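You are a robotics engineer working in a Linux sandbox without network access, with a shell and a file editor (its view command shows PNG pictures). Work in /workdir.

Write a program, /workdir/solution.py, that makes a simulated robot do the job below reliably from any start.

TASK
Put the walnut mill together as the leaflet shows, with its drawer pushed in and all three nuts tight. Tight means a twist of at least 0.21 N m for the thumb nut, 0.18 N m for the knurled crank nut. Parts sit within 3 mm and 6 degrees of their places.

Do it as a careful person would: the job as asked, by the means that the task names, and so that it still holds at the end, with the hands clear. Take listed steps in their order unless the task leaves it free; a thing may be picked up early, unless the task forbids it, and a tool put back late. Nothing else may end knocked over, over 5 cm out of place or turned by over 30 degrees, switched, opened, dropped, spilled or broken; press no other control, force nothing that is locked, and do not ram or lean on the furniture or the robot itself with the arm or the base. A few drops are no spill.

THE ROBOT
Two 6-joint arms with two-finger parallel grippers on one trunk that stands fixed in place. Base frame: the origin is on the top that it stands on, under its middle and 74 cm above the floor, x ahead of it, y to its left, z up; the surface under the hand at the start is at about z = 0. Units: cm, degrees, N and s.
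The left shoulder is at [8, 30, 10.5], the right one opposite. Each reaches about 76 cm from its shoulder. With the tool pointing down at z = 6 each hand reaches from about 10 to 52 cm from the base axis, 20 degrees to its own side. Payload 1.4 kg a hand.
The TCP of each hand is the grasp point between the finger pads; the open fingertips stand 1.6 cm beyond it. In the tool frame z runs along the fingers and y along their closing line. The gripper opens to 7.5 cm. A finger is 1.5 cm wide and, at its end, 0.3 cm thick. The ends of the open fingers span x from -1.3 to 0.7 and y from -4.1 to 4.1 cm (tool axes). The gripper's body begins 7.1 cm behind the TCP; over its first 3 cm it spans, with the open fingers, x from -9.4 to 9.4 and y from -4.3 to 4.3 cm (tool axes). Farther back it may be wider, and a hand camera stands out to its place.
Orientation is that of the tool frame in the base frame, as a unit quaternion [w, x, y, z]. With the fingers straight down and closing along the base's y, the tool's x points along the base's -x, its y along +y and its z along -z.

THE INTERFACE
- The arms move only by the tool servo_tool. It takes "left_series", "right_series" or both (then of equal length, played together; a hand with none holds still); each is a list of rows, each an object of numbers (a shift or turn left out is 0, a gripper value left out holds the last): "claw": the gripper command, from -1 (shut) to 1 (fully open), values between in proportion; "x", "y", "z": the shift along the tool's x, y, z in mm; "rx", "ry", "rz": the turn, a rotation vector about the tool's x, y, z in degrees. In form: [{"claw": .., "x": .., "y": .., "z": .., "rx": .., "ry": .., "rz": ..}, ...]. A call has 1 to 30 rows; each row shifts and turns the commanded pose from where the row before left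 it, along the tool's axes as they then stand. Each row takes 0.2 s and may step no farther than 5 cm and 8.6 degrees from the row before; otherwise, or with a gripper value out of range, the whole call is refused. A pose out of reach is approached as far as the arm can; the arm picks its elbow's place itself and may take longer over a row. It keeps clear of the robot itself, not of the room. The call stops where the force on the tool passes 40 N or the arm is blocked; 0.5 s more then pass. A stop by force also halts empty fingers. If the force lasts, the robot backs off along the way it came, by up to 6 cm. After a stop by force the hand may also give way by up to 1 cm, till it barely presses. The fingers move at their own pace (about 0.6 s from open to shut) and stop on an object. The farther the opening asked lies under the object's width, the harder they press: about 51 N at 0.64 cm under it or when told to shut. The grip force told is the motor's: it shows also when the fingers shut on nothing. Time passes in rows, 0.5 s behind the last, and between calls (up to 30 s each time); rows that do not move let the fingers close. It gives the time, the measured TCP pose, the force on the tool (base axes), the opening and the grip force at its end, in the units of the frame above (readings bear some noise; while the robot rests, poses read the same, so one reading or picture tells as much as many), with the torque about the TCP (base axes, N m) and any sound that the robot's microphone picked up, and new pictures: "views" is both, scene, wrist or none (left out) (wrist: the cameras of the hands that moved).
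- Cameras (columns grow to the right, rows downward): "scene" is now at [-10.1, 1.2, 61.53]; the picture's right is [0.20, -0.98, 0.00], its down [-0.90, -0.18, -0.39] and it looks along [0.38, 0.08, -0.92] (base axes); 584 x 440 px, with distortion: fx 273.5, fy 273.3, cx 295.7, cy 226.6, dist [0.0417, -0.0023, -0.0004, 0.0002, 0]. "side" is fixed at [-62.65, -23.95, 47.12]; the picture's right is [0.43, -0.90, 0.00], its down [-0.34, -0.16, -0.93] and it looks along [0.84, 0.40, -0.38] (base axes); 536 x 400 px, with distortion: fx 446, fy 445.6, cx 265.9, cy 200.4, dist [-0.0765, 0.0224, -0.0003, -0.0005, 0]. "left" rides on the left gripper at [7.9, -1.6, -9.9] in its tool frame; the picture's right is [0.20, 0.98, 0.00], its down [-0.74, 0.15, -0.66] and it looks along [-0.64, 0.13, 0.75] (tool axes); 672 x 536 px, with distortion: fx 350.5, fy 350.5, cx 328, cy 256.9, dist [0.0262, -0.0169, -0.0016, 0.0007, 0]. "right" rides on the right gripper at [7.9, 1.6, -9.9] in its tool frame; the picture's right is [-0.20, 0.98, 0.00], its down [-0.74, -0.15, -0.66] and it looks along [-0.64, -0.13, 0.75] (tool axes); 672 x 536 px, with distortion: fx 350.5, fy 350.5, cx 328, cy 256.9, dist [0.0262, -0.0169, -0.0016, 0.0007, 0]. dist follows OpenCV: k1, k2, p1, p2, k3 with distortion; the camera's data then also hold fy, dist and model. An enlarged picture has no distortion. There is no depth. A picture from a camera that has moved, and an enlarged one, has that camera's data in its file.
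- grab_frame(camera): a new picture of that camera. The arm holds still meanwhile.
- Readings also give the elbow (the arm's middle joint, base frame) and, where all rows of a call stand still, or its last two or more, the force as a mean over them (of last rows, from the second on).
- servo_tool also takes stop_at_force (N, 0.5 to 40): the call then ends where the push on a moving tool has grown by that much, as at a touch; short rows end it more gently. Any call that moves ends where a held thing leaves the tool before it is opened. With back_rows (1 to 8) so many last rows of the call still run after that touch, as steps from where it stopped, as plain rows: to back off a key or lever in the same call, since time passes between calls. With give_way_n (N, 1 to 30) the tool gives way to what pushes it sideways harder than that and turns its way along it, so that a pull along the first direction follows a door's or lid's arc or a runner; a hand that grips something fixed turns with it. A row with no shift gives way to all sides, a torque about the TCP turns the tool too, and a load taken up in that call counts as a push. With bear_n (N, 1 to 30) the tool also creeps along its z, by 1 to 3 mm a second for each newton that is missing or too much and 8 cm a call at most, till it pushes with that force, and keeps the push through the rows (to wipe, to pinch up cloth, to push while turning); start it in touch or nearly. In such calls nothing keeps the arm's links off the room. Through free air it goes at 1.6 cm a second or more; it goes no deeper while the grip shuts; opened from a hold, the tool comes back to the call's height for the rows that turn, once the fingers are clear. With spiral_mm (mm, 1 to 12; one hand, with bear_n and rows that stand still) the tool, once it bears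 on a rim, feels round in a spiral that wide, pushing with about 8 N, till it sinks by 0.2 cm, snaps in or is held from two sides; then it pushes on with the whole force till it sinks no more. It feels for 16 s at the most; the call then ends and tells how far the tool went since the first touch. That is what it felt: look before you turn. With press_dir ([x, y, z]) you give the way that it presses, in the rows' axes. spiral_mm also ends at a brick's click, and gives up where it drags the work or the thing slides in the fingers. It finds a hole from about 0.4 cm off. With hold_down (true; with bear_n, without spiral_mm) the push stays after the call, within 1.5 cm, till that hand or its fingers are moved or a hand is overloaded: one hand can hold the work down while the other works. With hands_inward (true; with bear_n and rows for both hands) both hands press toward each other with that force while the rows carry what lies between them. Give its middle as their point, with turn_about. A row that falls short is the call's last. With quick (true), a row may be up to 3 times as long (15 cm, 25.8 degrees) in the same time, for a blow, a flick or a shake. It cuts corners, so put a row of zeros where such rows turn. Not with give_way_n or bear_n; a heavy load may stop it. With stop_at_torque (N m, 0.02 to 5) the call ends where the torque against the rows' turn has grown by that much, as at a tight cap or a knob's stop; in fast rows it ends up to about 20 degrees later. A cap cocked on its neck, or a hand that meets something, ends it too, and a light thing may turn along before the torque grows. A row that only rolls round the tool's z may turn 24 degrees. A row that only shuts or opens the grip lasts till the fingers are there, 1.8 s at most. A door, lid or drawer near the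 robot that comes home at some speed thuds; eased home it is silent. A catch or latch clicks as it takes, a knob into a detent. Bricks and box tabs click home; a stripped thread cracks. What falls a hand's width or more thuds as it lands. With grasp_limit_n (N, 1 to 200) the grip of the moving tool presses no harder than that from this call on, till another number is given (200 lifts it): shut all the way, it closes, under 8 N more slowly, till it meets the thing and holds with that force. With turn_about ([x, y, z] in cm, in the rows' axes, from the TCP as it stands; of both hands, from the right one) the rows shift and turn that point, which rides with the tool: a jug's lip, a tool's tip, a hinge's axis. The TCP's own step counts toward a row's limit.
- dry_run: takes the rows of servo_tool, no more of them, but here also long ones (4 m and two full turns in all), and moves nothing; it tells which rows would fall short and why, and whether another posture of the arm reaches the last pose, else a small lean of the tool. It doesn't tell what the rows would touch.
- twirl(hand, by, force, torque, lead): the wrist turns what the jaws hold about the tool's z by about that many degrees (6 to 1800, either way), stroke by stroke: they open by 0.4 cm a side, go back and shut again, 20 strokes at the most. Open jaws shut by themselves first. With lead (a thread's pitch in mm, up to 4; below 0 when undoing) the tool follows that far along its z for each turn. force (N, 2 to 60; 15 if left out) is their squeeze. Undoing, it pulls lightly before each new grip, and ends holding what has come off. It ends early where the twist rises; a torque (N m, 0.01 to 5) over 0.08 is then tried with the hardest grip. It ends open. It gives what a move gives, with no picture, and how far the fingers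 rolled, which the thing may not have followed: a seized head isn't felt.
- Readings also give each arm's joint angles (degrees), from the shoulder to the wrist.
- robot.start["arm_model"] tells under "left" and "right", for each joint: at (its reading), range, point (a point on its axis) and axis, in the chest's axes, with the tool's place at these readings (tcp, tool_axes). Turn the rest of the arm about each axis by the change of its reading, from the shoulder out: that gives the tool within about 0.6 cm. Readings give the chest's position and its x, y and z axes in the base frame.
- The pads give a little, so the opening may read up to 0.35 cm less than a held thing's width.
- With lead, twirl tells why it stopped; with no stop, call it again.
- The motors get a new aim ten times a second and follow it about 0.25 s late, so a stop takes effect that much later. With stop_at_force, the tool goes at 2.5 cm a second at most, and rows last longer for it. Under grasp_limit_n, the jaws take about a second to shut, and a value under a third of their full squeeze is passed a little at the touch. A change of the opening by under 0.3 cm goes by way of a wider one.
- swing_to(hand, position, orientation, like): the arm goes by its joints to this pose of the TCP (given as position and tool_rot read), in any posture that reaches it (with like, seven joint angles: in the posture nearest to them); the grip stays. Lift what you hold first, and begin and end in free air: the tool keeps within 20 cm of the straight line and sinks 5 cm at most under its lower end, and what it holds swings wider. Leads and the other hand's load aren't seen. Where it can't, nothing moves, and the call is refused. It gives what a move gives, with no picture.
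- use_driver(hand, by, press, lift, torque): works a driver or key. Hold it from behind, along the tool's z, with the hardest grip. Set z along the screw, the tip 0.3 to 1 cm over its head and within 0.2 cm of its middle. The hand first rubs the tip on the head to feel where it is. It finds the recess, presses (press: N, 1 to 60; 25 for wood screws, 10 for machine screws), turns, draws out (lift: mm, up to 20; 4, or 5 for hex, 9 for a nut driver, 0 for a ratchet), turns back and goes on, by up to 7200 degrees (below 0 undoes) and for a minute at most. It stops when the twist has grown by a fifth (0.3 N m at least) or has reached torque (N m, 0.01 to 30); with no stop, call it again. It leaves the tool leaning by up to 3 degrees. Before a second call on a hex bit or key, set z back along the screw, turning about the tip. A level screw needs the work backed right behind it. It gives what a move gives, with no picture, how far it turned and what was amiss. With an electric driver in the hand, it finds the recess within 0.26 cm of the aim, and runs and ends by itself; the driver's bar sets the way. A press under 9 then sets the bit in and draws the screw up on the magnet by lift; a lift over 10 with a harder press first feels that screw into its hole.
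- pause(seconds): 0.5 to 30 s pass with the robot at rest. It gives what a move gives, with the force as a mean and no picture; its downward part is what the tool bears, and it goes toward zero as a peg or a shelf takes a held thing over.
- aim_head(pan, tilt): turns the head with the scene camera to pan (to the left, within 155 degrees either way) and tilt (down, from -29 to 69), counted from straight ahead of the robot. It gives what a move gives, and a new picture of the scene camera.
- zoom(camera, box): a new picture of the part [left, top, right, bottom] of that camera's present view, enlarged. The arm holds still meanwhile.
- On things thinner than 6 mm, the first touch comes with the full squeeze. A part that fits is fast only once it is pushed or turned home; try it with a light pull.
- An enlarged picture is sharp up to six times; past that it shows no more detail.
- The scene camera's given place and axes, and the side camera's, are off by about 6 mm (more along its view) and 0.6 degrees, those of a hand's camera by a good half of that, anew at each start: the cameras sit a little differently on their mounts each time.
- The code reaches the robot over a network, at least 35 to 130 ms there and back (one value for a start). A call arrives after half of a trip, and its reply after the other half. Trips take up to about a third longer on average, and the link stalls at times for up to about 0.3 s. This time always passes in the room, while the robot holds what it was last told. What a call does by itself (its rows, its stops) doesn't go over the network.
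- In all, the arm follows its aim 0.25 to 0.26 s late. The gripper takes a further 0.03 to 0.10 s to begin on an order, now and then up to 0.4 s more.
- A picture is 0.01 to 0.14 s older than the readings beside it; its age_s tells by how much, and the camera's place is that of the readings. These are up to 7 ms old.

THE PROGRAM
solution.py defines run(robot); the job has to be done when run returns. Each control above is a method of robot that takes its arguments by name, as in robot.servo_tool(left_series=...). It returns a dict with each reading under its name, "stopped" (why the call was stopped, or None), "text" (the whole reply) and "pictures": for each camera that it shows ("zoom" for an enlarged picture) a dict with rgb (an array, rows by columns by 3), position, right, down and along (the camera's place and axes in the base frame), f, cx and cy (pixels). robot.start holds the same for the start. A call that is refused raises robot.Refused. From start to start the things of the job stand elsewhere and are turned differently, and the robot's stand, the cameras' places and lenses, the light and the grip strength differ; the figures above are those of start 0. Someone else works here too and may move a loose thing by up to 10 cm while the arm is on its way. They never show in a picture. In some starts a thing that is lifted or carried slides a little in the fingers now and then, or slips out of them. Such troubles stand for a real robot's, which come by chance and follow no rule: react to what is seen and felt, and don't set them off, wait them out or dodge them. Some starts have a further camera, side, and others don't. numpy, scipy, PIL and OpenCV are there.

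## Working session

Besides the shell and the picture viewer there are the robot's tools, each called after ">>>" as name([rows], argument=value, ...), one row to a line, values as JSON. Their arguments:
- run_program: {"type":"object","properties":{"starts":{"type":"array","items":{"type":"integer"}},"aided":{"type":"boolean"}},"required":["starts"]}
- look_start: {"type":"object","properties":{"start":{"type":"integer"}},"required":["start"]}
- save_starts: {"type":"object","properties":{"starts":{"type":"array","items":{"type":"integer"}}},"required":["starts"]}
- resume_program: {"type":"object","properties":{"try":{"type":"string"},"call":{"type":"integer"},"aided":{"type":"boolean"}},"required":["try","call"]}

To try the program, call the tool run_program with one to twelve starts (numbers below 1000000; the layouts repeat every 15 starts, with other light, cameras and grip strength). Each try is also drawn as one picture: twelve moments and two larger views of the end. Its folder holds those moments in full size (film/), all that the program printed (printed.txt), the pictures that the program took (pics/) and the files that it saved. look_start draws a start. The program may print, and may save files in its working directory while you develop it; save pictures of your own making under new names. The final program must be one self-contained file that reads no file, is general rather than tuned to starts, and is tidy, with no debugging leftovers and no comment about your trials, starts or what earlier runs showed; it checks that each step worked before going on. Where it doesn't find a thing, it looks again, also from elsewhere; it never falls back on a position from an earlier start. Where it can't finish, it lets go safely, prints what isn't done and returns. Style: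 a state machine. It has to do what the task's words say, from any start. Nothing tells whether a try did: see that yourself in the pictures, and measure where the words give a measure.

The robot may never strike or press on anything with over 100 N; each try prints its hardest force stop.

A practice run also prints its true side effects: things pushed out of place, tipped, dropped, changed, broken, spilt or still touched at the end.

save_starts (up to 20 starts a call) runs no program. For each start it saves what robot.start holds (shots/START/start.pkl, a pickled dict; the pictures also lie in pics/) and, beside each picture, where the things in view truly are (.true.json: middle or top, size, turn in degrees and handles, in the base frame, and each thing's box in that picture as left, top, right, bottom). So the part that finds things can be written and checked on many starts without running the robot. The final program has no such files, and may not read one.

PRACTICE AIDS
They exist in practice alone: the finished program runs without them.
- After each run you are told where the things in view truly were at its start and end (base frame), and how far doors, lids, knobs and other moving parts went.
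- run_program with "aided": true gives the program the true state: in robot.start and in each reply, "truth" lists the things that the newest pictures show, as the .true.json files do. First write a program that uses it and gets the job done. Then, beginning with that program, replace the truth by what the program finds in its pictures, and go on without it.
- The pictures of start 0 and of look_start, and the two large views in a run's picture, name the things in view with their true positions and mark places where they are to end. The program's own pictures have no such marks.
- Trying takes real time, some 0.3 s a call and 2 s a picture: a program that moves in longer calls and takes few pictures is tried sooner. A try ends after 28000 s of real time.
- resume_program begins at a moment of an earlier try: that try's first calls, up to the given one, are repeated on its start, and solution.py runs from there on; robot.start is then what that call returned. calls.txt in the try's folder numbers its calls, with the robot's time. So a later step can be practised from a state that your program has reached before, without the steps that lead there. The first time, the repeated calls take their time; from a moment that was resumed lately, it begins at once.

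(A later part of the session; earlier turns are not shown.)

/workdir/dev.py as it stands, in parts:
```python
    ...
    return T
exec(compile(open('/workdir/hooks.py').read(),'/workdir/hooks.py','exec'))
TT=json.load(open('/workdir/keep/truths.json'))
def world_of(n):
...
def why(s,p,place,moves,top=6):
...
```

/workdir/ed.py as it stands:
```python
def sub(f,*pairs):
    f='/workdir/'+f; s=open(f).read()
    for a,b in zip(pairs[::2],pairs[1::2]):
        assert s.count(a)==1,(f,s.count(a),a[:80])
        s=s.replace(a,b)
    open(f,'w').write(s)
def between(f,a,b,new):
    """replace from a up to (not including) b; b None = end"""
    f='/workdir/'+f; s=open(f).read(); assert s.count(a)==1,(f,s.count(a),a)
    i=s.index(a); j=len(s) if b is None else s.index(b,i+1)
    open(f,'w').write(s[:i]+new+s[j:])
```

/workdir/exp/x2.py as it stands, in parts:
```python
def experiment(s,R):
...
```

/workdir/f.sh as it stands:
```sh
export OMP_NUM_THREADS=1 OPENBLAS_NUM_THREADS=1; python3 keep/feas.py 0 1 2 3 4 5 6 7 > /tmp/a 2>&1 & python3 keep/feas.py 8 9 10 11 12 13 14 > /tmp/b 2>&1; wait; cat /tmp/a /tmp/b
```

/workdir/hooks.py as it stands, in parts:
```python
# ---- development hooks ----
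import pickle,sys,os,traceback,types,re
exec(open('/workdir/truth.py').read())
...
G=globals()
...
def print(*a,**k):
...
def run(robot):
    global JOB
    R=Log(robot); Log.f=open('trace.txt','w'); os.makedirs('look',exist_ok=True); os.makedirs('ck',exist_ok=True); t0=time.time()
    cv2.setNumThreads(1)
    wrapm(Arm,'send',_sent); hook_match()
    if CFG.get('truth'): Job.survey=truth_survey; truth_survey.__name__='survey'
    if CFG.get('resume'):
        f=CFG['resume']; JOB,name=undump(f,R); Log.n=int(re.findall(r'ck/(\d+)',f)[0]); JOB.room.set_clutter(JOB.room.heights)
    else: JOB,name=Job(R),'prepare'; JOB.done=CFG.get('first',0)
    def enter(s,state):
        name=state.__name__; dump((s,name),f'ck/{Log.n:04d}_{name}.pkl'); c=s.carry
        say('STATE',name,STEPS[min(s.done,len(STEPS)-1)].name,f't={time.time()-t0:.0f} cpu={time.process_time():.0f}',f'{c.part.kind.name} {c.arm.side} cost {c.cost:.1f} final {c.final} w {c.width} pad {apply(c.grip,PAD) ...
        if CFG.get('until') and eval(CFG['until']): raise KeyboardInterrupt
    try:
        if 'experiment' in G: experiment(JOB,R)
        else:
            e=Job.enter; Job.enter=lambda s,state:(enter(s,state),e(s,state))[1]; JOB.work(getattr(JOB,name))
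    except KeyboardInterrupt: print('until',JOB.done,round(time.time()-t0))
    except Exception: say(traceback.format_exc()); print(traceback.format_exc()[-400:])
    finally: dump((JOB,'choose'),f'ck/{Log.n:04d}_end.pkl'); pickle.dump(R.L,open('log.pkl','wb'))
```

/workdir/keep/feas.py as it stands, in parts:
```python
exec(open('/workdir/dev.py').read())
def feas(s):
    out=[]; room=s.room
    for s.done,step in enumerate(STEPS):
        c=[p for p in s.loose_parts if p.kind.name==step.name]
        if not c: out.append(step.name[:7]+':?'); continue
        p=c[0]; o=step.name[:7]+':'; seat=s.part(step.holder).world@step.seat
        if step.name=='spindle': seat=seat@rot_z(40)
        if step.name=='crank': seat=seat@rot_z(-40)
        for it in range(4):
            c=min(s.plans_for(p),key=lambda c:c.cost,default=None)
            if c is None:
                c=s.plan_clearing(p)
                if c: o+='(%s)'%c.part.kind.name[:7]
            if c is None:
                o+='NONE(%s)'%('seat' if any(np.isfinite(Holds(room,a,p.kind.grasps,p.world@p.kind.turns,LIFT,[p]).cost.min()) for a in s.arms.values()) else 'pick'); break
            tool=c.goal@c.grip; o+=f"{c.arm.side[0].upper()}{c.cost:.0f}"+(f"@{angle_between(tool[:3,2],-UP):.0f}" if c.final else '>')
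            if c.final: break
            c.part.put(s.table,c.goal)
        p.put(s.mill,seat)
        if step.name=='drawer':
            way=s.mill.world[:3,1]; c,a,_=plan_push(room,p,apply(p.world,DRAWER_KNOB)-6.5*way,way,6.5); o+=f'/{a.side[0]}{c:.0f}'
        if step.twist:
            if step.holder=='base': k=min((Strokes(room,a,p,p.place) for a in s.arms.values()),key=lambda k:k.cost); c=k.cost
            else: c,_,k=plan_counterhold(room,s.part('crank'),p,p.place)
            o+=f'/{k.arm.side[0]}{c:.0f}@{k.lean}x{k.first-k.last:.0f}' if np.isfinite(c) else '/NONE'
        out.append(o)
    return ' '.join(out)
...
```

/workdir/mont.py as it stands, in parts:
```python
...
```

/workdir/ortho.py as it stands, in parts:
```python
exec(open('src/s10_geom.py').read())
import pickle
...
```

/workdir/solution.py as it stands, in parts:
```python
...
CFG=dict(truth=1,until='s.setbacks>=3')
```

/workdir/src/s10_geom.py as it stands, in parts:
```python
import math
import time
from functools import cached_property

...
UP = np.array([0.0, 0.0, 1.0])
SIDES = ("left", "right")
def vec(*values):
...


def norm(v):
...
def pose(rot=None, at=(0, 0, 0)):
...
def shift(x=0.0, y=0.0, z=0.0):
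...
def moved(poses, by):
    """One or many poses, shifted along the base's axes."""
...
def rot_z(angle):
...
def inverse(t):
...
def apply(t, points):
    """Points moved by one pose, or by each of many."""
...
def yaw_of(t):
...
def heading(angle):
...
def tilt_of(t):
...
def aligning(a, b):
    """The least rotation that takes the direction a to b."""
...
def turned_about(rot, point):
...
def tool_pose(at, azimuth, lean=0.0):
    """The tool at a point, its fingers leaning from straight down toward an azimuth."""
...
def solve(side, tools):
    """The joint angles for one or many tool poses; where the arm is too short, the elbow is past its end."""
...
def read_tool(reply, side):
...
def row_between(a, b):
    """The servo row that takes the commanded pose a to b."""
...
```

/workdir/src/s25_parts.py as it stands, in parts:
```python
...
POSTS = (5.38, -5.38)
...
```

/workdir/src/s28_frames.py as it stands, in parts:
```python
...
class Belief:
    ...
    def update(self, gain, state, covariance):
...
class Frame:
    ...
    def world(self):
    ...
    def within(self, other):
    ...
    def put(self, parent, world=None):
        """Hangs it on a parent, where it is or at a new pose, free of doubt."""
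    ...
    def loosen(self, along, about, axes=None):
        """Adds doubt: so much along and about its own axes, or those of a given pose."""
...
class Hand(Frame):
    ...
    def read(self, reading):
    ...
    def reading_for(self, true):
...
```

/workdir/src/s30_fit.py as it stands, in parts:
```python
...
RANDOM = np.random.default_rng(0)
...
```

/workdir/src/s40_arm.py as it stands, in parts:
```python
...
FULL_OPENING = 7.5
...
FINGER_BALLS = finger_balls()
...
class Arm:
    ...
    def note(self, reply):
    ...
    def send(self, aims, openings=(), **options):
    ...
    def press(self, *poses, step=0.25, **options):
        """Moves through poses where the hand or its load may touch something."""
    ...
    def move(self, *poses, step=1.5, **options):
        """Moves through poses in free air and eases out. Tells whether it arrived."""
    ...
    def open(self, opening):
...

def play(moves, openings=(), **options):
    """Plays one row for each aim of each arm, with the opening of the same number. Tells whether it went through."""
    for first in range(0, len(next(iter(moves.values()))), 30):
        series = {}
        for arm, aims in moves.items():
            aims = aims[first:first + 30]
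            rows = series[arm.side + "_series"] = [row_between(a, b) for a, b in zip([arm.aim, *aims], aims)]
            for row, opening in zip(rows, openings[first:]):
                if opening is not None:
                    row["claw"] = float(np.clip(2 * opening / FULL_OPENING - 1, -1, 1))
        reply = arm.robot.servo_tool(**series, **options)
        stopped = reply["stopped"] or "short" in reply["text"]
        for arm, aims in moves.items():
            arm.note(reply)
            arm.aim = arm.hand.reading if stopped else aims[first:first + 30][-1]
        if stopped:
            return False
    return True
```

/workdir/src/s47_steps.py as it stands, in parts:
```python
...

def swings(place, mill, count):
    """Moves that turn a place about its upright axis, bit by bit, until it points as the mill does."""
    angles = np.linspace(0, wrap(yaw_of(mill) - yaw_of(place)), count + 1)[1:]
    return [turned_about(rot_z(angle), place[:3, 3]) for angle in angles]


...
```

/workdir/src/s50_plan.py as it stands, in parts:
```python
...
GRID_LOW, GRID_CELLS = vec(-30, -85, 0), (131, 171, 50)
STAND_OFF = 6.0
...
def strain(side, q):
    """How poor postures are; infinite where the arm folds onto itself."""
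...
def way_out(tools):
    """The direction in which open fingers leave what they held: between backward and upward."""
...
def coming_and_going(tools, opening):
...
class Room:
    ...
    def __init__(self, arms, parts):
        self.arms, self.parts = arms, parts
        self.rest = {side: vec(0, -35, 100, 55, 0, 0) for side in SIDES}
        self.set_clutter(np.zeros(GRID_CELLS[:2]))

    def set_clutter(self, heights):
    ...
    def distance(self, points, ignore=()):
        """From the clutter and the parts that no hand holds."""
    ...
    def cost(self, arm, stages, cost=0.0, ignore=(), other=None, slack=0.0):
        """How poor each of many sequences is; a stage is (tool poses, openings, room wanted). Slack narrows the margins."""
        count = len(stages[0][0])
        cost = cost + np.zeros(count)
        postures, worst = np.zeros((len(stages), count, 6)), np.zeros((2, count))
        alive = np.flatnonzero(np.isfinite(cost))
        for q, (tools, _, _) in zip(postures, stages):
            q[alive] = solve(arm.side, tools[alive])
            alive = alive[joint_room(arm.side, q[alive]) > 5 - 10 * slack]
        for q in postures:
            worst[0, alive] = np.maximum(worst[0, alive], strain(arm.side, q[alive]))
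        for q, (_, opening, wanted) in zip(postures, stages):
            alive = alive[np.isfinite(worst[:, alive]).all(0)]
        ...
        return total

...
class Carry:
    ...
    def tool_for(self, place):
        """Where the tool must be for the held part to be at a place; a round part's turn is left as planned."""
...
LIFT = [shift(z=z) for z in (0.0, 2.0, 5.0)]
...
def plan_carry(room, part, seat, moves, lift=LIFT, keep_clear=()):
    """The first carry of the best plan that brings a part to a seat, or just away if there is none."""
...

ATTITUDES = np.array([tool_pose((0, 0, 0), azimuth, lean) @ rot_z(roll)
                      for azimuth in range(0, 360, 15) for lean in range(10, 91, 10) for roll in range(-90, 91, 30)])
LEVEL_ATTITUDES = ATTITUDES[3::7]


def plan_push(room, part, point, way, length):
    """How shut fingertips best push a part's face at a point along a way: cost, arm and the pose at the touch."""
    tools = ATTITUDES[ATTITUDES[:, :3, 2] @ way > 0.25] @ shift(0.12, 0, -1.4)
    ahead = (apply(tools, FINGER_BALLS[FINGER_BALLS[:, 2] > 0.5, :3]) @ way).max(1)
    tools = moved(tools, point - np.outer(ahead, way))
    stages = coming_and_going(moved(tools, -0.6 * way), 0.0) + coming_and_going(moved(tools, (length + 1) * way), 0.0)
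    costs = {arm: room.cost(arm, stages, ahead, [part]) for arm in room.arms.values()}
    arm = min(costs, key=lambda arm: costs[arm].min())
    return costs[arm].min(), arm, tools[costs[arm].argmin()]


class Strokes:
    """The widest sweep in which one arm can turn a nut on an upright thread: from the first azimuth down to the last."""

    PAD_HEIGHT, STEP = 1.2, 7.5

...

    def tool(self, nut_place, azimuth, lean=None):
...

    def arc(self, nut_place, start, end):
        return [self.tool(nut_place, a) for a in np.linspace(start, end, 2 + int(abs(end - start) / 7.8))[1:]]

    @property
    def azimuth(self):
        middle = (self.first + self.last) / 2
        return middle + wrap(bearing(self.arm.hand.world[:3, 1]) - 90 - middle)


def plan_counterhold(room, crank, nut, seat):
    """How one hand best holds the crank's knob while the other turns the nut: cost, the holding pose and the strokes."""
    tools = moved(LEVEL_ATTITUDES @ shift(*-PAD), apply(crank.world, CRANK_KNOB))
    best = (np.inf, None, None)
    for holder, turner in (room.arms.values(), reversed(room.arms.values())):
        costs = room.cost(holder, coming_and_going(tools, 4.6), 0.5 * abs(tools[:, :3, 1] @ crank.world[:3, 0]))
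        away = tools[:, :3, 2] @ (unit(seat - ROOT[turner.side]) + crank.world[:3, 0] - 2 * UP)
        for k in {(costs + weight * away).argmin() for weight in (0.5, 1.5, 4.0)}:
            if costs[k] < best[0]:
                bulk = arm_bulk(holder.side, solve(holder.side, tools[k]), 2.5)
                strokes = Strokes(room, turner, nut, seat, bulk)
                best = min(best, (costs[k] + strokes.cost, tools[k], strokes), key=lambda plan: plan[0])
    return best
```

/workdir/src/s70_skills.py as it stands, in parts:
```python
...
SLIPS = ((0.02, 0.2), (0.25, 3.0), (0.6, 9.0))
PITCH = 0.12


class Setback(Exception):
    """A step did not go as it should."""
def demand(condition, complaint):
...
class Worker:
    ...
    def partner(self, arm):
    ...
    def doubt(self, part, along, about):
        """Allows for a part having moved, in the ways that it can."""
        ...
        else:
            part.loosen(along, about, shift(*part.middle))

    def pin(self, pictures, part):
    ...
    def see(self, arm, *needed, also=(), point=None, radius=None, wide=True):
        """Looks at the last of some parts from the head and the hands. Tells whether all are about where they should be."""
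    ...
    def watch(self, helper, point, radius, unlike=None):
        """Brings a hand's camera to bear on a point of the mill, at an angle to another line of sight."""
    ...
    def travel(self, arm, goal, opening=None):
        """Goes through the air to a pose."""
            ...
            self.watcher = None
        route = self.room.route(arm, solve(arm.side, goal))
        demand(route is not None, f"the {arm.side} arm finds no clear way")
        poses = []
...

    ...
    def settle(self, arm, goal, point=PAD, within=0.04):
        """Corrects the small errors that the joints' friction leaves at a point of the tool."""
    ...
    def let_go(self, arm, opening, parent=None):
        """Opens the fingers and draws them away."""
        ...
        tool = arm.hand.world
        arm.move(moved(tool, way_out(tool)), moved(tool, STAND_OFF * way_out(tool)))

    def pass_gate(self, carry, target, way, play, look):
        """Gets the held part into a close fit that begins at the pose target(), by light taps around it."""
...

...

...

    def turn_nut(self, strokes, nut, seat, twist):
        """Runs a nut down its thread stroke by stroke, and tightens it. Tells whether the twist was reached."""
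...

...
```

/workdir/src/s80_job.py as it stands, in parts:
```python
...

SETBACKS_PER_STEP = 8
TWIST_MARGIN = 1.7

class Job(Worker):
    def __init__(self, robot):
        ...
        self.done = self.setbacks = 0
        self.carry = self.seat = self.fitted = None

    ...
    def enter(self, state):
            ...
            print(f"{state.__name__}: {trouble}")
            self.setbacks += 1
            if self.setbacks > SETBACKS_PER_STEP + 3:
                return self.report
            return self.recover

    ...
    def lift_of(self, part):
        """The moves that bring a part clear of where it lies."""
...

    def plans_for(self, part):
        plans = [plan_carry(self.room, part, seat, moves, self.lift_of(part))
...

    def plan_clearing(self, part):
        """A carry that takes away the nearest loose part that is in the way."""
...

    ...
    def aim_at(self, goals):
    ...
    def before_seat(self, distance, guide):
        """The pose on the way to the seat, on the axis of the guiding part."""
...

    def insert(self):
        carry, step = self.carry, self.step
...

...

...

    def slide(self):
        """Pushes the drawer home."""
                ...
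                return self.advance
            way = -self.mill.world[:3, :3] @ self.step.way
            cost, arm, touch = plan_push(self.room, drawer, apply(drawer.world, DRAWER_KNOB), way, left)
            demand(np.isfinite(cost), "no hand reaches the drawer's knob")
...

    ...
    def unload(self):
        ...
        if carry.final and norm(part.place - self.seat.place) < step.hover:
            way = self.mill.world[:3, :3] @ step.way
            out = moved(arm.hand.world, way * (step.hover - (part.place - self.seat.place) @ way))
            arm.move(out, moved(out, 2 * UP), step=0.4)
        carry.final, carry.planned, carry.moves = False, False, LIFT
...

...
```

```bash
cd /workdir && cat > /tmp/e.py <<'E'
from ed import *
sub('src/s10_geom.py','import time\nfrom functools','from collections import namedtuple\nfrom functools')
sub('hooks.py','import pickle,sys,os,traceback,types,re','import pickle,sys,os,traceback,types,re,time')
between('src/s47_steps.py','def swings(',None,'''# Where a close fit begins: its distance from the seat, its play, the part that guides it, and the free way before it.
Gate = namedtuple("Gate", "start play guide lead", defaults=("base", 0.35))


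class Step:
    """A part goes to a seat on a holder, through some gates.

    mouth: how much of the fit a picture should show.
    way: from where it comes, in the mill's axes.
    short: how far from the seat the hand lets go; it is pushed or screwed from there.
    twist: what makes a nut tight.
    wiggle: how far it is turned to and fro where it does not go in.
    """

    def __init__(self, name, holder, seat, mouth, *gates, way=UP, short=0.0, twist=0.0, wiggle=1.5):
        self.name, self.holder, self.seat, self.mouth, self.gates = name, holder, seat, mouth, gates
        self.way, self.short, self.twist, self.wiggle = way, short, twist, wiggle
        self.hover = gates[0].start + 1.3

    def offset(self, mill, distance):
        """The move from the seat to a point of the way; a level way runs just above its floor."""
        return shift(*mill[:3, :3] @ self.way * distance + UP * 0.27 * (1 - self.way[2]))

    def approach(self, mill):
        return moved(self.offset(mill, self.hover + 1.2), UP * 2.5 * (1 - self.way[2]))

    def moves(self, mill):
        """The moves that the part must be free to make from its seat."""
        distances = np.linspace(self.short, self.hover, 2 + int((self.hover - self.short) / 4))
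        return [self.offset(mill, distance) for distance in distances] + [self.approach(mill)]

    def holds(self, off, most):
        """Whether a pose, seen from the seat, is straight and on the way no farther out than so much."""
        out = off[:3, 3] @ self.way
        aside = norm(off[:3, 3] - out * self.way)
        return -0.3 < out < most and aside < 0.35 + 0.08 * self.short and tilt_of(off) < 6 + 20 * self.twist


STEPS = (
    Step("drawer", "base", shift(0, -2.23, 1.52), 9.0, Gate(10.45, 0.2), way=vec(0, -1, 0), short=6.5),
    Step("burr ring", "base", shift(z=9.8), 4.5, Gate(0.8, 0.08), wiggle=3.0),
    Step("spindle", "base", shift(z=6.6), 8.0, Gate(5.2, 1.0), Gate(2.0, 0.15, "burr ring"), Gate(1.2, 0.06)),
    Step("hopper", "base", shift(z=10.6), 6.0, Gate(10.9, 0.6), Gate(1.2, 0.08, "burr ring")),
    Step("bridge", "base", shift(z=16.0), 7.0, Gate(5.5, 0.5, "spindle"), Gate(3.9, 0.25, "spindle"),
         Gate(3.2, 0.3, "spindle"), Gate(2.85, 0.08, lead=0.15), Gate(0.6, 0.06)),
    Step("bushing", "base", shift(z=16.0), 3.0, Gate(5.5, 0.25, "spindle"), Gate(3.9, 0.1, "spindle"),
         Gate(3.2, 0.08, "spindle"), Gate(1.0, 0.08, "bridge")),
    *[Step("thumb nut", "base", shift(x, 0, 17.0), 2.8, Gate(1.8, 0.08), short=0.75, twist=0.21) for x in POSTS],
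    Step("crank", "spindle", shift(z=12.6), 6.0, Gate(2.3, 0.13, "spindle"), Gate(0.7, 0.05, "spindle"), wiggle=7.0),
    Step("crank nut", "spindle", shift(z=13.4), 2.8, Gate(1.5, 0.08, "spindle"), short=0.75, twist=0.18))
''')
between('src/s70_skills.py','    def pass_gate(','    def turn_nut','')
between('src/s70_skills.py','    def turn_nut',None,'''    def rub(self, arm, tool, way, wiggle):
        """Moves the held part round in a widening spiral across its way, turning it to and fro."""
        pivot, axes = apply(tool, arm.held.local[:3, 3]), aligning(UP, way)
        arm.press(*[moved(turned_about(rot_z(wiggle * math.sin(12 * share ** 2)), pivot) @ tool,
                          axes @ heading(1200 * share) * RUB_RADIUS * share)
                    for share in np.sqrt(np.arange(1, 27) / 26)], step=0.6)

    def turn_nut(self, strokes, nut, seat, twist):
        """Runs a nut down its thread stroke by stroke, and tightens it. Tells whether the twist was reached."""
        arm, snug, idle = strokes.arm, False, [0.08]
        height = float(np.clip(nut.place[2] - seat[2], 0, 1))
        while height > -2.5 * PITCH:
            place = seat + UP * max(height, 0)
            back = [arm.hand.reading_for(tool) for tool in strokes.arc(place, strokes.azimuth, strokes.first, QUICK_TURN)]
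            demand(arm.send(back + 2 * back[-1:], [None] * len(back) + [None, 0.0], quick=True,
                            grasp_limit_n=200 if snug else 30), "the fingers met something at a nut")
            demand(abs(arm.width - nut.kind.pinches[0][1]) < 0.5, f"the fingers missed the {nut.kind.name}")
            if snug and self.tighten(strokes, place, np.median(idle), twist):
                return True
            ahead = strokes.arc(place - 0.2 * UP, strokes.first, strokes.last, QUICK_TURN)
            if not snug and arm.send([arm.hand.reading_for(tool) for tool in ahead], quick=True, stop_at_torque=0.2):
                idle.append(arm.twist)
            else:
                snug = not snug
            height -= PITCH * max(strokes.first - strokes.azimuth, 30) / 360
            arm.send([arm.hand.reading] * 2, [None, strokes.opening], quick=True)
        return False

    def tighten(self, strokes, place, idle, twist):
        """Turns on in small steps for as long as the nut resists. Tells whether the twist was reached."""
        felt = []
        for azimuth in np.arange(strokes.first - 4, strokes.last, -4):
            strokes.arm.press(strokes.tool(place, azimuth + 2), strokes.tool(place, azimuth))
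            felt.append(strokes.arm.twist - idle)
            if len(felt) > 2 and np.mean(felt[-3:]) > twist:
                return True
            if len(felt) > 6 and np.mean(felt[-3:]) < 0.08:
                break
        return False
''')
sub('src/s70_skills.py','PITCH = 0.12\n','PITCH, QUICK_TURN, RUB_RADIUS = 0.12, 12.0, 0.42\n',
'''        else:
            part.loosen(along, about, shift(*part.middle))''','''        else:
            part.loosen(along, about, shift(*part.middle if part.parent is self.table else part.place))''',
'''        route = self.room.route(arm, solve(arm.side, goal))
''','''        arm.aim = arm.hand.reading
        route = self.room.route(arm, solve(arm.side, goal))
''',
'''        arm.move(moved(tool, way_out(tool)), moved(tool, STAND_OFF * way_out(tool)))
''','''        arm.aim = arm.hand.reading
        arm.move(moved(tool, way_out(tool)), moved(tool, STAND_OFF * way_out(tool)))
''')
sub('src/s50_plan.py','''    def arc(self, nut_place, start, end):
        return [self.tool(nut_place, a) for a in np.linspace(start, end, 2 + int(abs(end - start) / 7.8))[1:]]''','''    def arc(self, nut_place, start, end, step=7.8):
        return [self.tool(nut_place, a) for a in np.linspace(start, end, 2 + int(abs(end - start) / step))[1:]]''',
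'''        self.set_clutter(np.zeros(GRID_CELLS[:2]))
''','''        self.failures = {side: np.zeros((0, 6)) for side in SIDES}
        self.set_clutter(np.zeros(GRID_CELLS[:2]))

    def shun(self, arm):
        """Notes that something went wrong in an arm's present posture, so that later plans differ."""
        self.failures[arm.side] = np.vstack([self.failures[arm.side], arm.posture])
''',
'''            worst[0, alive] = np.maximum(worst[0, alive], strain(arm.side, q[alive]))
''','''            shunned = 2.5 * np.exp(-(cdist(q[alive], self.failures[arm.side]) / 35) ** 2).sum(1)
            worst[0, alive] = np.maximum(worst[0, alive], strain(arm.side, q[alive]) + shunned)
''')
between('src/s80_job.py','    def plans_for(','    def plan_clearing','''    def seats_for(self, part):
        """The part's seat; of the crank's four, those in which a hand can best hold it later."""
        seat, first = self.part(self.step.holder).world @ self.step.seat, part.local
        if self.step.name != "crank":
            return [seat]
        seats, costs = seat @ rot_z(vec(0, 90, 180, 270)), []
        for part.local in seats:
            costs.append(plan_counterhold(self.room, part, self.part("crank nut"), apply(seat, UP * 0.8))[0])
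        part.local = first
        return seats[np.array(costs) <= min(costs) + 3]

    def plans_for(self, part):
        plans = [plan_carry(self.room, part, seat, self.step.moves(self.mill.world), self.lift_of(part))
                 for seat in self.seats_for(part)]
        return list(filter(None, plans))

''')
between('src/s80_job.py','    def insert(self):','    def slide(self):','''    @property
    def way(self):
        return self.mill.world[:3, :3] @ self.step.way

    @property
    def way_left(self):
        return (self.carry.part.place - self.seat.place) @ self.way

    def look_at_fit(self, wide=False):
        step = self.step
        guides = [self.part(gate.guide) for gate in step.gates]
        demand(self.see(self.carry.arm, self.mill, self.part(step.holder), self.carry.part, also=guides,
                        radius=step.mouth, wide=wide), f"the {step.name} or the mill is not where it was")
        self.looked_from = self.way_left

    def insert(self):
        carry, step = self.carry, self.step
        arm, part = carry.arm, carry.part
        self.travel(arm, carry.tool_for(step.approach(self.mill.world) @ self.seat.world))
        self.watch(self.partner(arm), (part.middle + apply(self.seat.world, part.shape.middle)) / 2, step.mouth,
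                   unlike=part.middle - arm.camera.place)
        self.look_at_fit(wide=True)
        self.aim_at([self.seat.world])
        self.lower()
        self.let_go(arm, carry.release, self.mill)
        self.doubt(part, 0.15, 1.5)
        if not (self.see(arm, part) and step.holds(part.within(self.seat), 1.5 * step.short + 0.3)):
            part.put(self.table)
            raise Setback(f"the {step.name} does not sit right")
        self.fitted = part
        return self.choose

    def lower(self):
        """Brings the held part along its way, through each gate and on to the end."""
        step, misses, blocked = self.step, 0, False
        while self.way_left > step.short + 0.2:
            left = self.way_left
            ahead = [gate for gate in step.gates if gate.start < left + 0.18]
            if blocked:
                misses += 1
                demand(misses < MISSES_PER_FIT, f"the {step.name} does not go on")
                gate = min(step.gates, key=lambda gate: abs(gate.start - left))
                blocked = not self.pass_gate(gate._replace(start=left), misses)
            elif ahead:
                blocked = not self.pass_gate(ahead[0], 0)
            else:
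                end = self.carry.tool_for(self.before_seat(step.short, self.part(step.gates[-1].guide)))
                self.carry.arm.press(end, moved(end, -0.7 * UP - 0.3 * self.way * (1, 1, 0)))
                blocked = True

    def pass_gate(self, gate, misses):
        """Lines the held part up with a gate, taps it in, and rubs where it stands on the rim. Tells whether it is in."""
        arm, part, way = self.carry.arm, self.carry.part, self.way
        aside = np.cross(way, RANDOM.normal(size=3)) * 0.04 * min(misses, 3)
        spin = rot_z(self.step.wiggle * (0, 0, 1, -1)[misses % 4])

        def mouth():
            return self.before_seat(gate.start, self.part(gate.guide))

        def tool_at(height):
            return self.carry.tool_for(moved(mouth() @ spin, aside + height * way))

        for _ in range(4):
            far = self.way_left - gate.start > 1.4
            arm.move(tool_at(0.9 if far else gate.lead), step=0.8)
            if gate.play < 0.3 and (misses % 2 or self.looked_from - gate.start > (3.0 if far else 0.6 + 5 * gate.play)):
                self.look_at_fit(wide=far)
            off = inverse(mouth()) @ part.world
            if not far and norm(np.cross(off[:3, 3], self.step.way)) < 0.2 + gate.play and tilt_of(off) < 2:
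                break
        self.settle(arm, tool_at(gate.lead), part.local[:3, 3], within=max(0.6 * gate.play, 0.06))
        arm.press(tool_at(-0.55), step=0.15)
        if self.way_left > gate.start - 0.3:
            self.rub(arm, tool_at(self.way_left - gate.start - 0.35), way, self.step.wiggle)
            arm.press(tool_at(-0.8))
        return self.way_left < gate.start - 0.3

''')
sub('src/s80_job.py','SETBACKS_PER_STEP = 8\n','SETBACKS_PER_STEP, MISSES_PER_FIT = 8, 9\n',
'self.carry = self.seat = self.fitted = None','self.carry = self.seat = self.fitted = self.looked_from = None',
'''            way = -self.mill.world[:3, :3] @ self.step.way
''','''            way = -self.way
''',
'''            way = self.mill.world[:3, :3] @ step.way
            out = moved(arm.hand.world, way * (step.hover - (part.place - self.seat.place) @ way))
''','''            out = moved(arm.hand.world, self.way * (step.hover - self.way_left))
''',
'''            self.setbacks += 1
''','''            self.setbacks += 1
            for arm in self.arms.values():
                self.room.shun(arm)
''')
sub('hooks.py',"        if CFG.get('until')","        if name=='choose':\n            while s.done in CFG.get('skip',()): s.done+=1\n        if CFG.get('until')",
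"    cv2.setNumThreads(1)\n","    cv2.setNumThreads(1); CFG.update(CFG.get('by',{}).get(int(os.getcwd().split('start')[-1]),{}))\n",
"if 'experiment' in G: experiment(JOB,R)","if CFG.get('exp'): G[CFG['exp']](JOB,R)")
E
PYTHONPATH=. python3 /tmp/e.py; cat runs/013_start14/printed.txt | head -20; grep -n "aim" src/s40_arm.py | head -30
```

```text
: s.reach(arm,mill,g,3.5); say(arm.posture)
                             ~~~~~~~^^^^^^^^^^^^^^^^
  File "solution.py", line 1527, in reach
    self.travel(arm, before(STAND_OFF), opening)
    ~~~~~~~~~~~^^^^^^^^^^^^^^^^^^^^^^^^^^^^^^^^^
  File "solution.py", line 1508, in travel
    raise Setback(f"the {arm.side} arm was stopped on its way")
<run_path>.Setback: the left arm was stopped on its way

100:    """One arm. Its poses are true ones; aim is the pose that the motors were last told."""
104:        self.aim = read_tool(robot.start, side)
105:        self.hand = Hand(side, base, self.aim)
106:        self.camera = Camera(robot, side, self.hand, inverse(self.aim) @ camera_pose(robot.start["pictures"][side]))
131:        """How far the pads stay off their aim; contact shows in it, as the joints are soft."""
132:        return apply(self.hand.reading, PAD) - apply(self.aim, PAD)
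139:    def send(self, aims, openings=(), **options):
140:        return play({self: aims}, openings, **options)
142:    def aims_along(self, poses, step=4.0):
143:        aims = [self.aim]
145:            start = aims[-1]
148:            aims += [blend(start, goal, (k + 1) / count) for k in range(count)]
149:        return aims[1:]
153:        return self.send(self.aims_along(poses, step), **options)
157:        aims = self.aims_along(poses, step)
158:        before = aims[-2] if len(aims) > 1 else self.aim
159:        if gap(before, aims[-1])[0] > 0.4:
160:            aims[-1:-1] = [blend(before, aims[-1], share) for share in (0.6, 0.9)]
161:        arrived, most = self.send(aims, **options), 1.9 if self.held else 1.0
163:            self.send([self.aim] * 3)
166:        self.aim = self.hand.reading
171:        self.send([blend(self.aim, self.hand.reading, share) for share in (1 / 3, 2 / 3, 1, 1)], [None] * 3 + [opening])
174:        self.send([self.aim], [opening])
177:        self.send([self.aim] * 2, [0.0], grasp_limit_n=force)
181:    """Plays one row for each aim of each arm, with the opening of the same number. Tells whether it went through."""
184:        for arm, aims in moves.items():
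185:            aims = aims[first:first + 30]
186:            rows = series[arm.side + "_series"] = [row_between(a, b) for a, b in zip([arm.aim, *aims], aims)]
192:        for arm, aims in moves.items():
194:            arm.aim = arm.hand.reading if stopped else aims[first:first + 30][-1]
```

```bash
cd /workdir && cat > /tmp/e.py <<'E'
from ed import *
sub('src/s40_arm.py','''"""One arm. Its poses are true ones; aim is the pose that the motors were last told."""''','''"""One arm. Its poses are true ones, but for told, the motors' last order, and aim, the reading that it should give."""''',
'        self.aim = read_tool(robot.start, side)','        self.aim = self.told = read_tool(robot.start, side)',
'''    def send(self, aims''','''    def order_for(self, aim):
        return pose(aim @ inverse(self.aim) @ self.told, (aim + self.told - self.aim)[:3, 3])

    def send(self, aims''',
'''            aims = aims[first:first + 30]
            rows = series[arm.side + "_series"] = [row_between(a, b) for a, b in zip([arm.aim, *aims], aims)]
''','''            aims = aims[first:first + 30]
            orders = [arm.told, *map(arm.order_for, aims)]
            rows = series[arm.side + "_series"] = [row_between(a, b) for a, b in zip(orders, orders[1:])]
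''')
between('src/s40_arm.py','    def send(self, aims','    def aims_along','''    def send(self, aims, openings=(), **options):
        """Plays one row for each aim, with the opening of the same number. Tells whether it went through."""
        for first in range(0, len(aims), 30):
            some = aims[first:first + 30]
            orders = [self.told, *map(self.order_for, some)]
            rows = [row_between(a, b) for a, b in zip(orders, orders[1:])]
            for row, opening in zip(rows, openings[first:]):
                if opening is not None:
                    row["claw"] = float(np.clip(2 * opening / FULL_OPENING - 1, -1, 1))
            self.note(self.robot.servo_tool(**{self.side + "_series": rows}, **options))
            if self.reply["stopped"] or "short" in self.reply["text"]:
                self.aim = self.told = self.hand.reading
                return False
            self.aim, self.told = some[-1], orders[-1]
        return True

''')
between('src/s40_arm.py','\n\ndef play(',None,'')
between('src/s50_plan.py','ATTITUDES = np.array','class Strokes','''ATTITUDES = np.array([tool_pose((0, 0, 0), azimuth, lean) @ rot_z(roll)
                      for azimuth in range(0, 360, 15) for lean in range(0, 91, 10) for roll in range(-90, 91, 30)
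                      if lean or not roll])
LEVEL_ATTITUDES = ATTITUDES[abs(ATTITUDES[:, 2, 1]) < 0.01]


def plan_push(room, part, point, way, length):
    """How shut fingertips best push a part's face at a point along a way: cost, arm and the pose at the touch."""
    tools = ATTITUDES[ATTITUDES[:, :3, 2] @ way > -0.2] @ shift(0.12, 0, -1.4)
    fingers = apply(tools, FINGER_BALLS[:, :3])
    ahead = (fingers @ way - np.clip(np.linalg.norm(np.cross(fingers, way), axis=2) - 1, 0, 9)).max(1)
    tools = moved(tools, point - np.outer(ahead, way))
    stages = coming_and_going(moved(tools, -0.6 * way), 0.0) + coming_and_going(moved(tools, (length - 0.8) * way), 0.0)
    stages.append((moved(tools, (length + 0.2) * way), 0.0, 0.0))
    costs = {arm: room.cost(arm, stages, 2 * ahead, [part]) for arm in room.arms.values()}
    arm = min(costs, key=lambda arm: costs[arm].min())
    return costs[arm].min(), arm, tools[costs[arm].argmin()]


''')
sub('keep/feas.py',"        if step.name=='crank': seat=seat@rot_z(-40)\n","","            if c.final: break\n","            if c.final: seat=c.goal if step.name=='crank' else seat; break\n")
E
PYTHONPATH=. python3 /tmp/e.py; time bash f.sh
```

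```text
0 37s drawer:L5@5/l3 burr ri:L6@40 spindle:R12>R5@80 hopper:L2@50 bridge:R9>R2@35 bushing:R10>L2@35 thumb n:R1@35/r5@36x105 thumb n:R4@40/l7@24x105 crank:R6@50 crank n:L1@35/l6@36x105
1 42s drawer:L3@10/r3 burr ri:L7@40 spindle:R5@70 hopper:L3@45 bridge:L11>R3@40 bushing:R2@40 thumb n:R4@45/l6@30x90 thumb n:R2@35/r6@42x105 crank:L11>L4@40 crank n:L2@40/r10@54x90
2 30s drawer:R7@25/r2 burr ri:L4@15 spindle:NONE(pick) hopper:R2@50 bridge:R9>L2@30 bushing:R2@35 thumb n:R1@35/r6@30x105 thumb n:R2@35/l5@30x105 crank:R3@40 crank n:L2@40/l8@48x98
3 23s drawer:L8>L2@15/l2 burr ri:L4@15 spindle:L5@70 hopper:L3@50 bridge:L6@30 bushing:L1@35 thumb n:R2@40/l5@36x120 thumb n:R1@35/r7@36x82 crank:R4@45 crank n:L1@35/l8@42x105
4 22s drawer:L13>L8@25/r3 burr ri:R7@40 spindle:R3@80 hopper:L5@50 bridge:L13>R4@45 bushing:R2@45 thumb n:R1@35/r6@42x105 thumb n:R5@45/l9@36x75 crank:R4@40 crank n:L4@40/l10@36x68
5 25s drawer:L2@15/l1 burr ri:L11>L4@15 spindle:R2@85 hopper:L2@50 bridge:NONE(pick) bushing:L1@35 thumb n:R2@40/l6@30x105 thumb n:L3@30/l6@24x120 crank:L4@40 crank n:L2@40/l7@36x90
6 62s drawer:L5@0/r2 burr ri:L13>L6@40 spindle:L15>R5@85 hopper:L3@55 bridge:NONE(seat) bushing:L2@35 thumb n:R2@40/l6@24x120 thumb n:L1@35/l6@24x120 crank:R12>L4@45 crank n:L5@35/l9@36x75
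7 34s drawer:L1@15/l1 burr ri:L6@20 spindle:L5@75 hopper:L3@55 bridge:R9>L2@35 bushing:L1@35 thumb n:L1@35/l5@36x120 thumb n:L2@35/l9@36x75 crank:L3@40 crank n:R2@40/r8@48x98
8 41s drawer:L13@10/l3 burr ri:L5@15 spindle:L10>R4@70 hopper:L4@50 bridge:R3@35 bushing:L2@35 thumb n:R3@40/r5@36x105 thumb n:R3@40/l9@36x75 crank:R6@50 crank n:R1@40/r11@60x90
9 42s drawer:(burr ri)L0>(bushing)L1>L12>R6@40/r2 burr ri:R8@40 spindle:L5@55 hopper:L3@50 bridge:R11>R4@35 bushing:R1@40 thumb n:L2@40/l6@24x120 thumb n:R1@35/r5@36x105 crank:L3@40 crank n:R1@40/l8@42x98
10 33s drawer:L10>L4@5/l4 burr ri:L7@40 spindle:L5@60 hopper:L3@40 bridge:NONE(seat) bushing:L2@40 thumb n:L2@35/l6@24x120 thumb n:L1@35/l7@30x90 crank:L5@30 crank n:L1@40/l8@42x98
11 33s drawer:R15@10/r3 burr ri:R6@40 spindle:R10@75 hopper:L2@50 bridge:R9@35 bushing:L1@35 thumb n:L2@35/r6@30x98 thumb n:L1@35/l5@36x105 crank:R5@45 crank n:L1@40/l9@54x98
12 45s drawer:L7@5/linf burr ri:L7@40 spindle:L10>L3@65 hopper:L2@45 bridge:(crank)L2>R12>R3@35 bushing:L2@35 thumb n:R1@35/r5@36x105 thumb n:L2@40/l6@24x120 crank:L5@50 crank n:L2@40/r8@42x90
13 25s drawer:R3@10/r1 burr ri:R8@20 spindle:L4@80 hopper:R2@55 bridge:R5@45 bushing:R1@40 thumb n:NONE(pick)/l12@36x45 thumb n:(crank n)L4>R4@45/r5@42x112 crank:NONE(pick) crank n:R1@40/r8@42x98
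14 29s drawer:L2@5/r1 burr ri:L6@15 spindle:L8>R1@85 hopper:L7>R2@55 bridge:NONE(seat) bushing:L5@40 thumb n:L4@35/l9@30x68 thumb n:R2@40/r7@42x82 crank:R12>L5@45 crank n:R2@45/r13@60x75
real	4m35.781s
user	8m39.677s
sys	0m1.129s
```

```bash
cd /workdir && cat > /tmp/t.py <<'E'
exec(open('/workdir/dev.py').read())
def upto(s,n):
    for s.done,step in enumerate(STEPS[:n]):
        p=[p for p in s.loose_parts if p.kind.name==step.name][-1]; p.put(s.mill,s.part(step.holder).world@step.seat)
    s.done=n
for n,k,name in ((2,2,'spindle'),(5,4,'bridge'),(13,7,'thumb nut'),(13,8,'crank')):
    s=world_of(n); upto(s,k); p=[p for p in s.loose_parts if p.kind.name==name][0]; print(n,name,p.place,p.middle,yaw_of(p.world),[(q.kind.name,q.distance(apply(p.world,p.shape.skin)).min().round(1)) for q in s.parts if q is not p and q.found and q.distance(apply(p.world,p.shape.skin)).min()<6])
    why(s,p,p.world,LIFT,3)
E
python3 /tmp/t.py
```

```text
2 spindle [ 43.67 -32.26   1.98] [ 46.2 -25.3   1.2] 70.0 [('block', np.float64(1.7))]
left pad [ 0.  -0.  11.4] lean 45 az -108 q [-47.  78.  14.  51.  27.  59.] jr -2@0 strain 2.6 clear [-0.63 -0.29 -0.32] [3 3 0]
left pad [-0.  -0.  10.2] lean 50 az -108 q [-47.  74.  22.  43.  31.  58.] jr -2@1 strain 2.6 clear [-0.47 -0.42 -0.7 ] [3 3 0]
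left pad [ 0.  -0.  11.4] lean 43 az -107 q [-51.  64.  41.  33.  11.  60.] jr 6@2 strain 1.1 clear [-0.73 -0.8   1.81] [3 3 0]
right pad [ 0.  -0.  11.4] lean 24 az 70 q [  7.  30.  91.  47. -21. -60.] jr 28@6 strain 0.1 clear [-0.    0.04  0.38] [3 3 0]
right pad [ 0.  -0.  10.2] lean 19 az 70 q [  8.  31.  89.  51. -17. -61.] jr 24@6 strain 0.1 clear [ 0.04 -0.03  0.31] [4 3 0]
right pad [ 0.  -0.  11.4] lean 10 az 71 q [ 19.  35.  84.  54.   7. -53.] jr 23@6 strain 0.1 clear [-0.04  0.   -0.07] [3 3 0]
5 bridge [  9.1 -18.1   0. ] [  9.1 -18.1   0.5] -71.0 []
left pad [0. 0. 1.] lean 25 az -71 q [-88.  35.  84.  37.  -7. -15.] jr 40@6 strain 0.0 clear [ 0.15 -0.31 -0.58] [3 6 5]
left pad [-2.5  0.   1. ] lean 15 az -71 q [-87.  39.  76.  51.  -4. -16.] jr 26@6 strain 0.0 clear [ 0.23  0.06 -0.66] [3 6 6]
left pad [ 2.5 -0.   1. ] lean 35 az -71 q [-88.  33.  91.  22. -10. -14.] jr 56@2 strain 0.0 clear [ 0.09 -0.61 -0.77] [3 3 6]
right pad [-2.5 -0.   1. ] lean 20 az -251 q [ 92.   6. 130.  63.   6. -16.] jr 11@6 strain 0.4 clear [ 0.28  1.13 -1.05] [0 6 0]
right pad [-2.5  0.   1. ] lean 15 az -251 q [ 91.   1. 133.  60.   5. -17.] jr 13@6 strain 0.3 clear [ 0.3   1.93 -1.05] [0 0 0]
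right pad [-0. -0.  1.] lean 25 az -251 q [ 91.   7. 133.  64.   7. -16.] jr 9@6 strain 0.6 clear [ 0.26  1.34 -1.58] [3 0 0]
13 thumb nut [62.3  7.3  0. ] [62.3  7.3  0.7] -66.0 [('block', np.float64(3.8))]
left pad [-0.  -0.   1.1] lean 35 az -16 q [-23.  59.  45.  41.  -4.  -5.] jr 12@2 strain 0.4 clear [ 0.24  2.11 -0.4 ] [0 0 6]
left pad [-0.  -0.   0.4] lean 35 az -16 q [-23.  59.  47.  39.  -4.  -5.] jr 16@2 strain 0.1 clear [-0.46  1.41 -0.45] [0 0 6]
left pad [-0.   0.   1.1] lean 40 az -16 q [-23.  52.  60.  28.  -4.  -5.] jr 34@2 strain 0.0 clear [ 0.22  1.66 -0.53] [0 0 6]
right pad [-0.  -0.   1.1] lean 45 az 64 q [ 29.  77.  14.  50. -24. -26.] jr -2@0 strain 2.5 clear [-0.33  0.64 -0.02] [3 3 0]
right pad [-0.  -0.   1.1] lean 45 az 54 q [ 30.  77.  14.  46. -17. -17.] jr -2@0 strain 2.5 clear [-0.08  0.28 -0.67] [3 3 6]
right pad [-0.  -0.   0.4] lean 45 az 54 q [ 30.  78.  14.  46. -17. -17.] jr -2@0 strain 2.5 clear [-0.73  0.24 -0.7 ] [0 3 0]
13 crank [55.46 -8.66  0.  ] [54.4 -4.7  2.2] 105.00000000000001 [('base', np.float64(4.4)), ('block', np.float64(5.6))]
left pad [-0.  -0.   0.9] lean 45 az -75 q [-32.  65.  38.  41.  29.  33.] jr -2@2 strain 2.5 clear [ 0.03 -0.27 -0.91] [3 6 4]
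left pad [ 8.2 -0.   3. ] lean 45 az -95 q [-24.  62.  37.  64.  42.  64.] jr -2@2 strain 2.7 clear [ 2.11 -0.35 -1.24] [0 6 6]
left pad [2.8 0.  0.9] lean 35 az -75 q [-32.  75.  14.  65.  23.  37.] jr -2@0 strain 2.5 clear [-0.05 -0.39 -1.25] [3 6 6]
right pad [ 8.2 -0.   3. ] lean 30 az -95 q [ 20.  51.  61.  54. -27. 118.] jr -0@0 strain 2.5 clear [ 2.   -0.49 -0.36] [6 4 0]
right pad [ 8.2 -0.   3. ] lean 50 az 85 q [ 22.  48.  66.  39. -43. -52.] jr 37@6 strain 0.3 clear [ 1.97 -0.55 -0.2 ] [6 4 0]
right pad [8.2 0.  3. ] lean 45 az 85 q [ 23.  50.  59.  46. -39. -53.] jr 30@6 strain 0.2 clear [ 1.98 -0.6  -0.49] [6 4 0]
```

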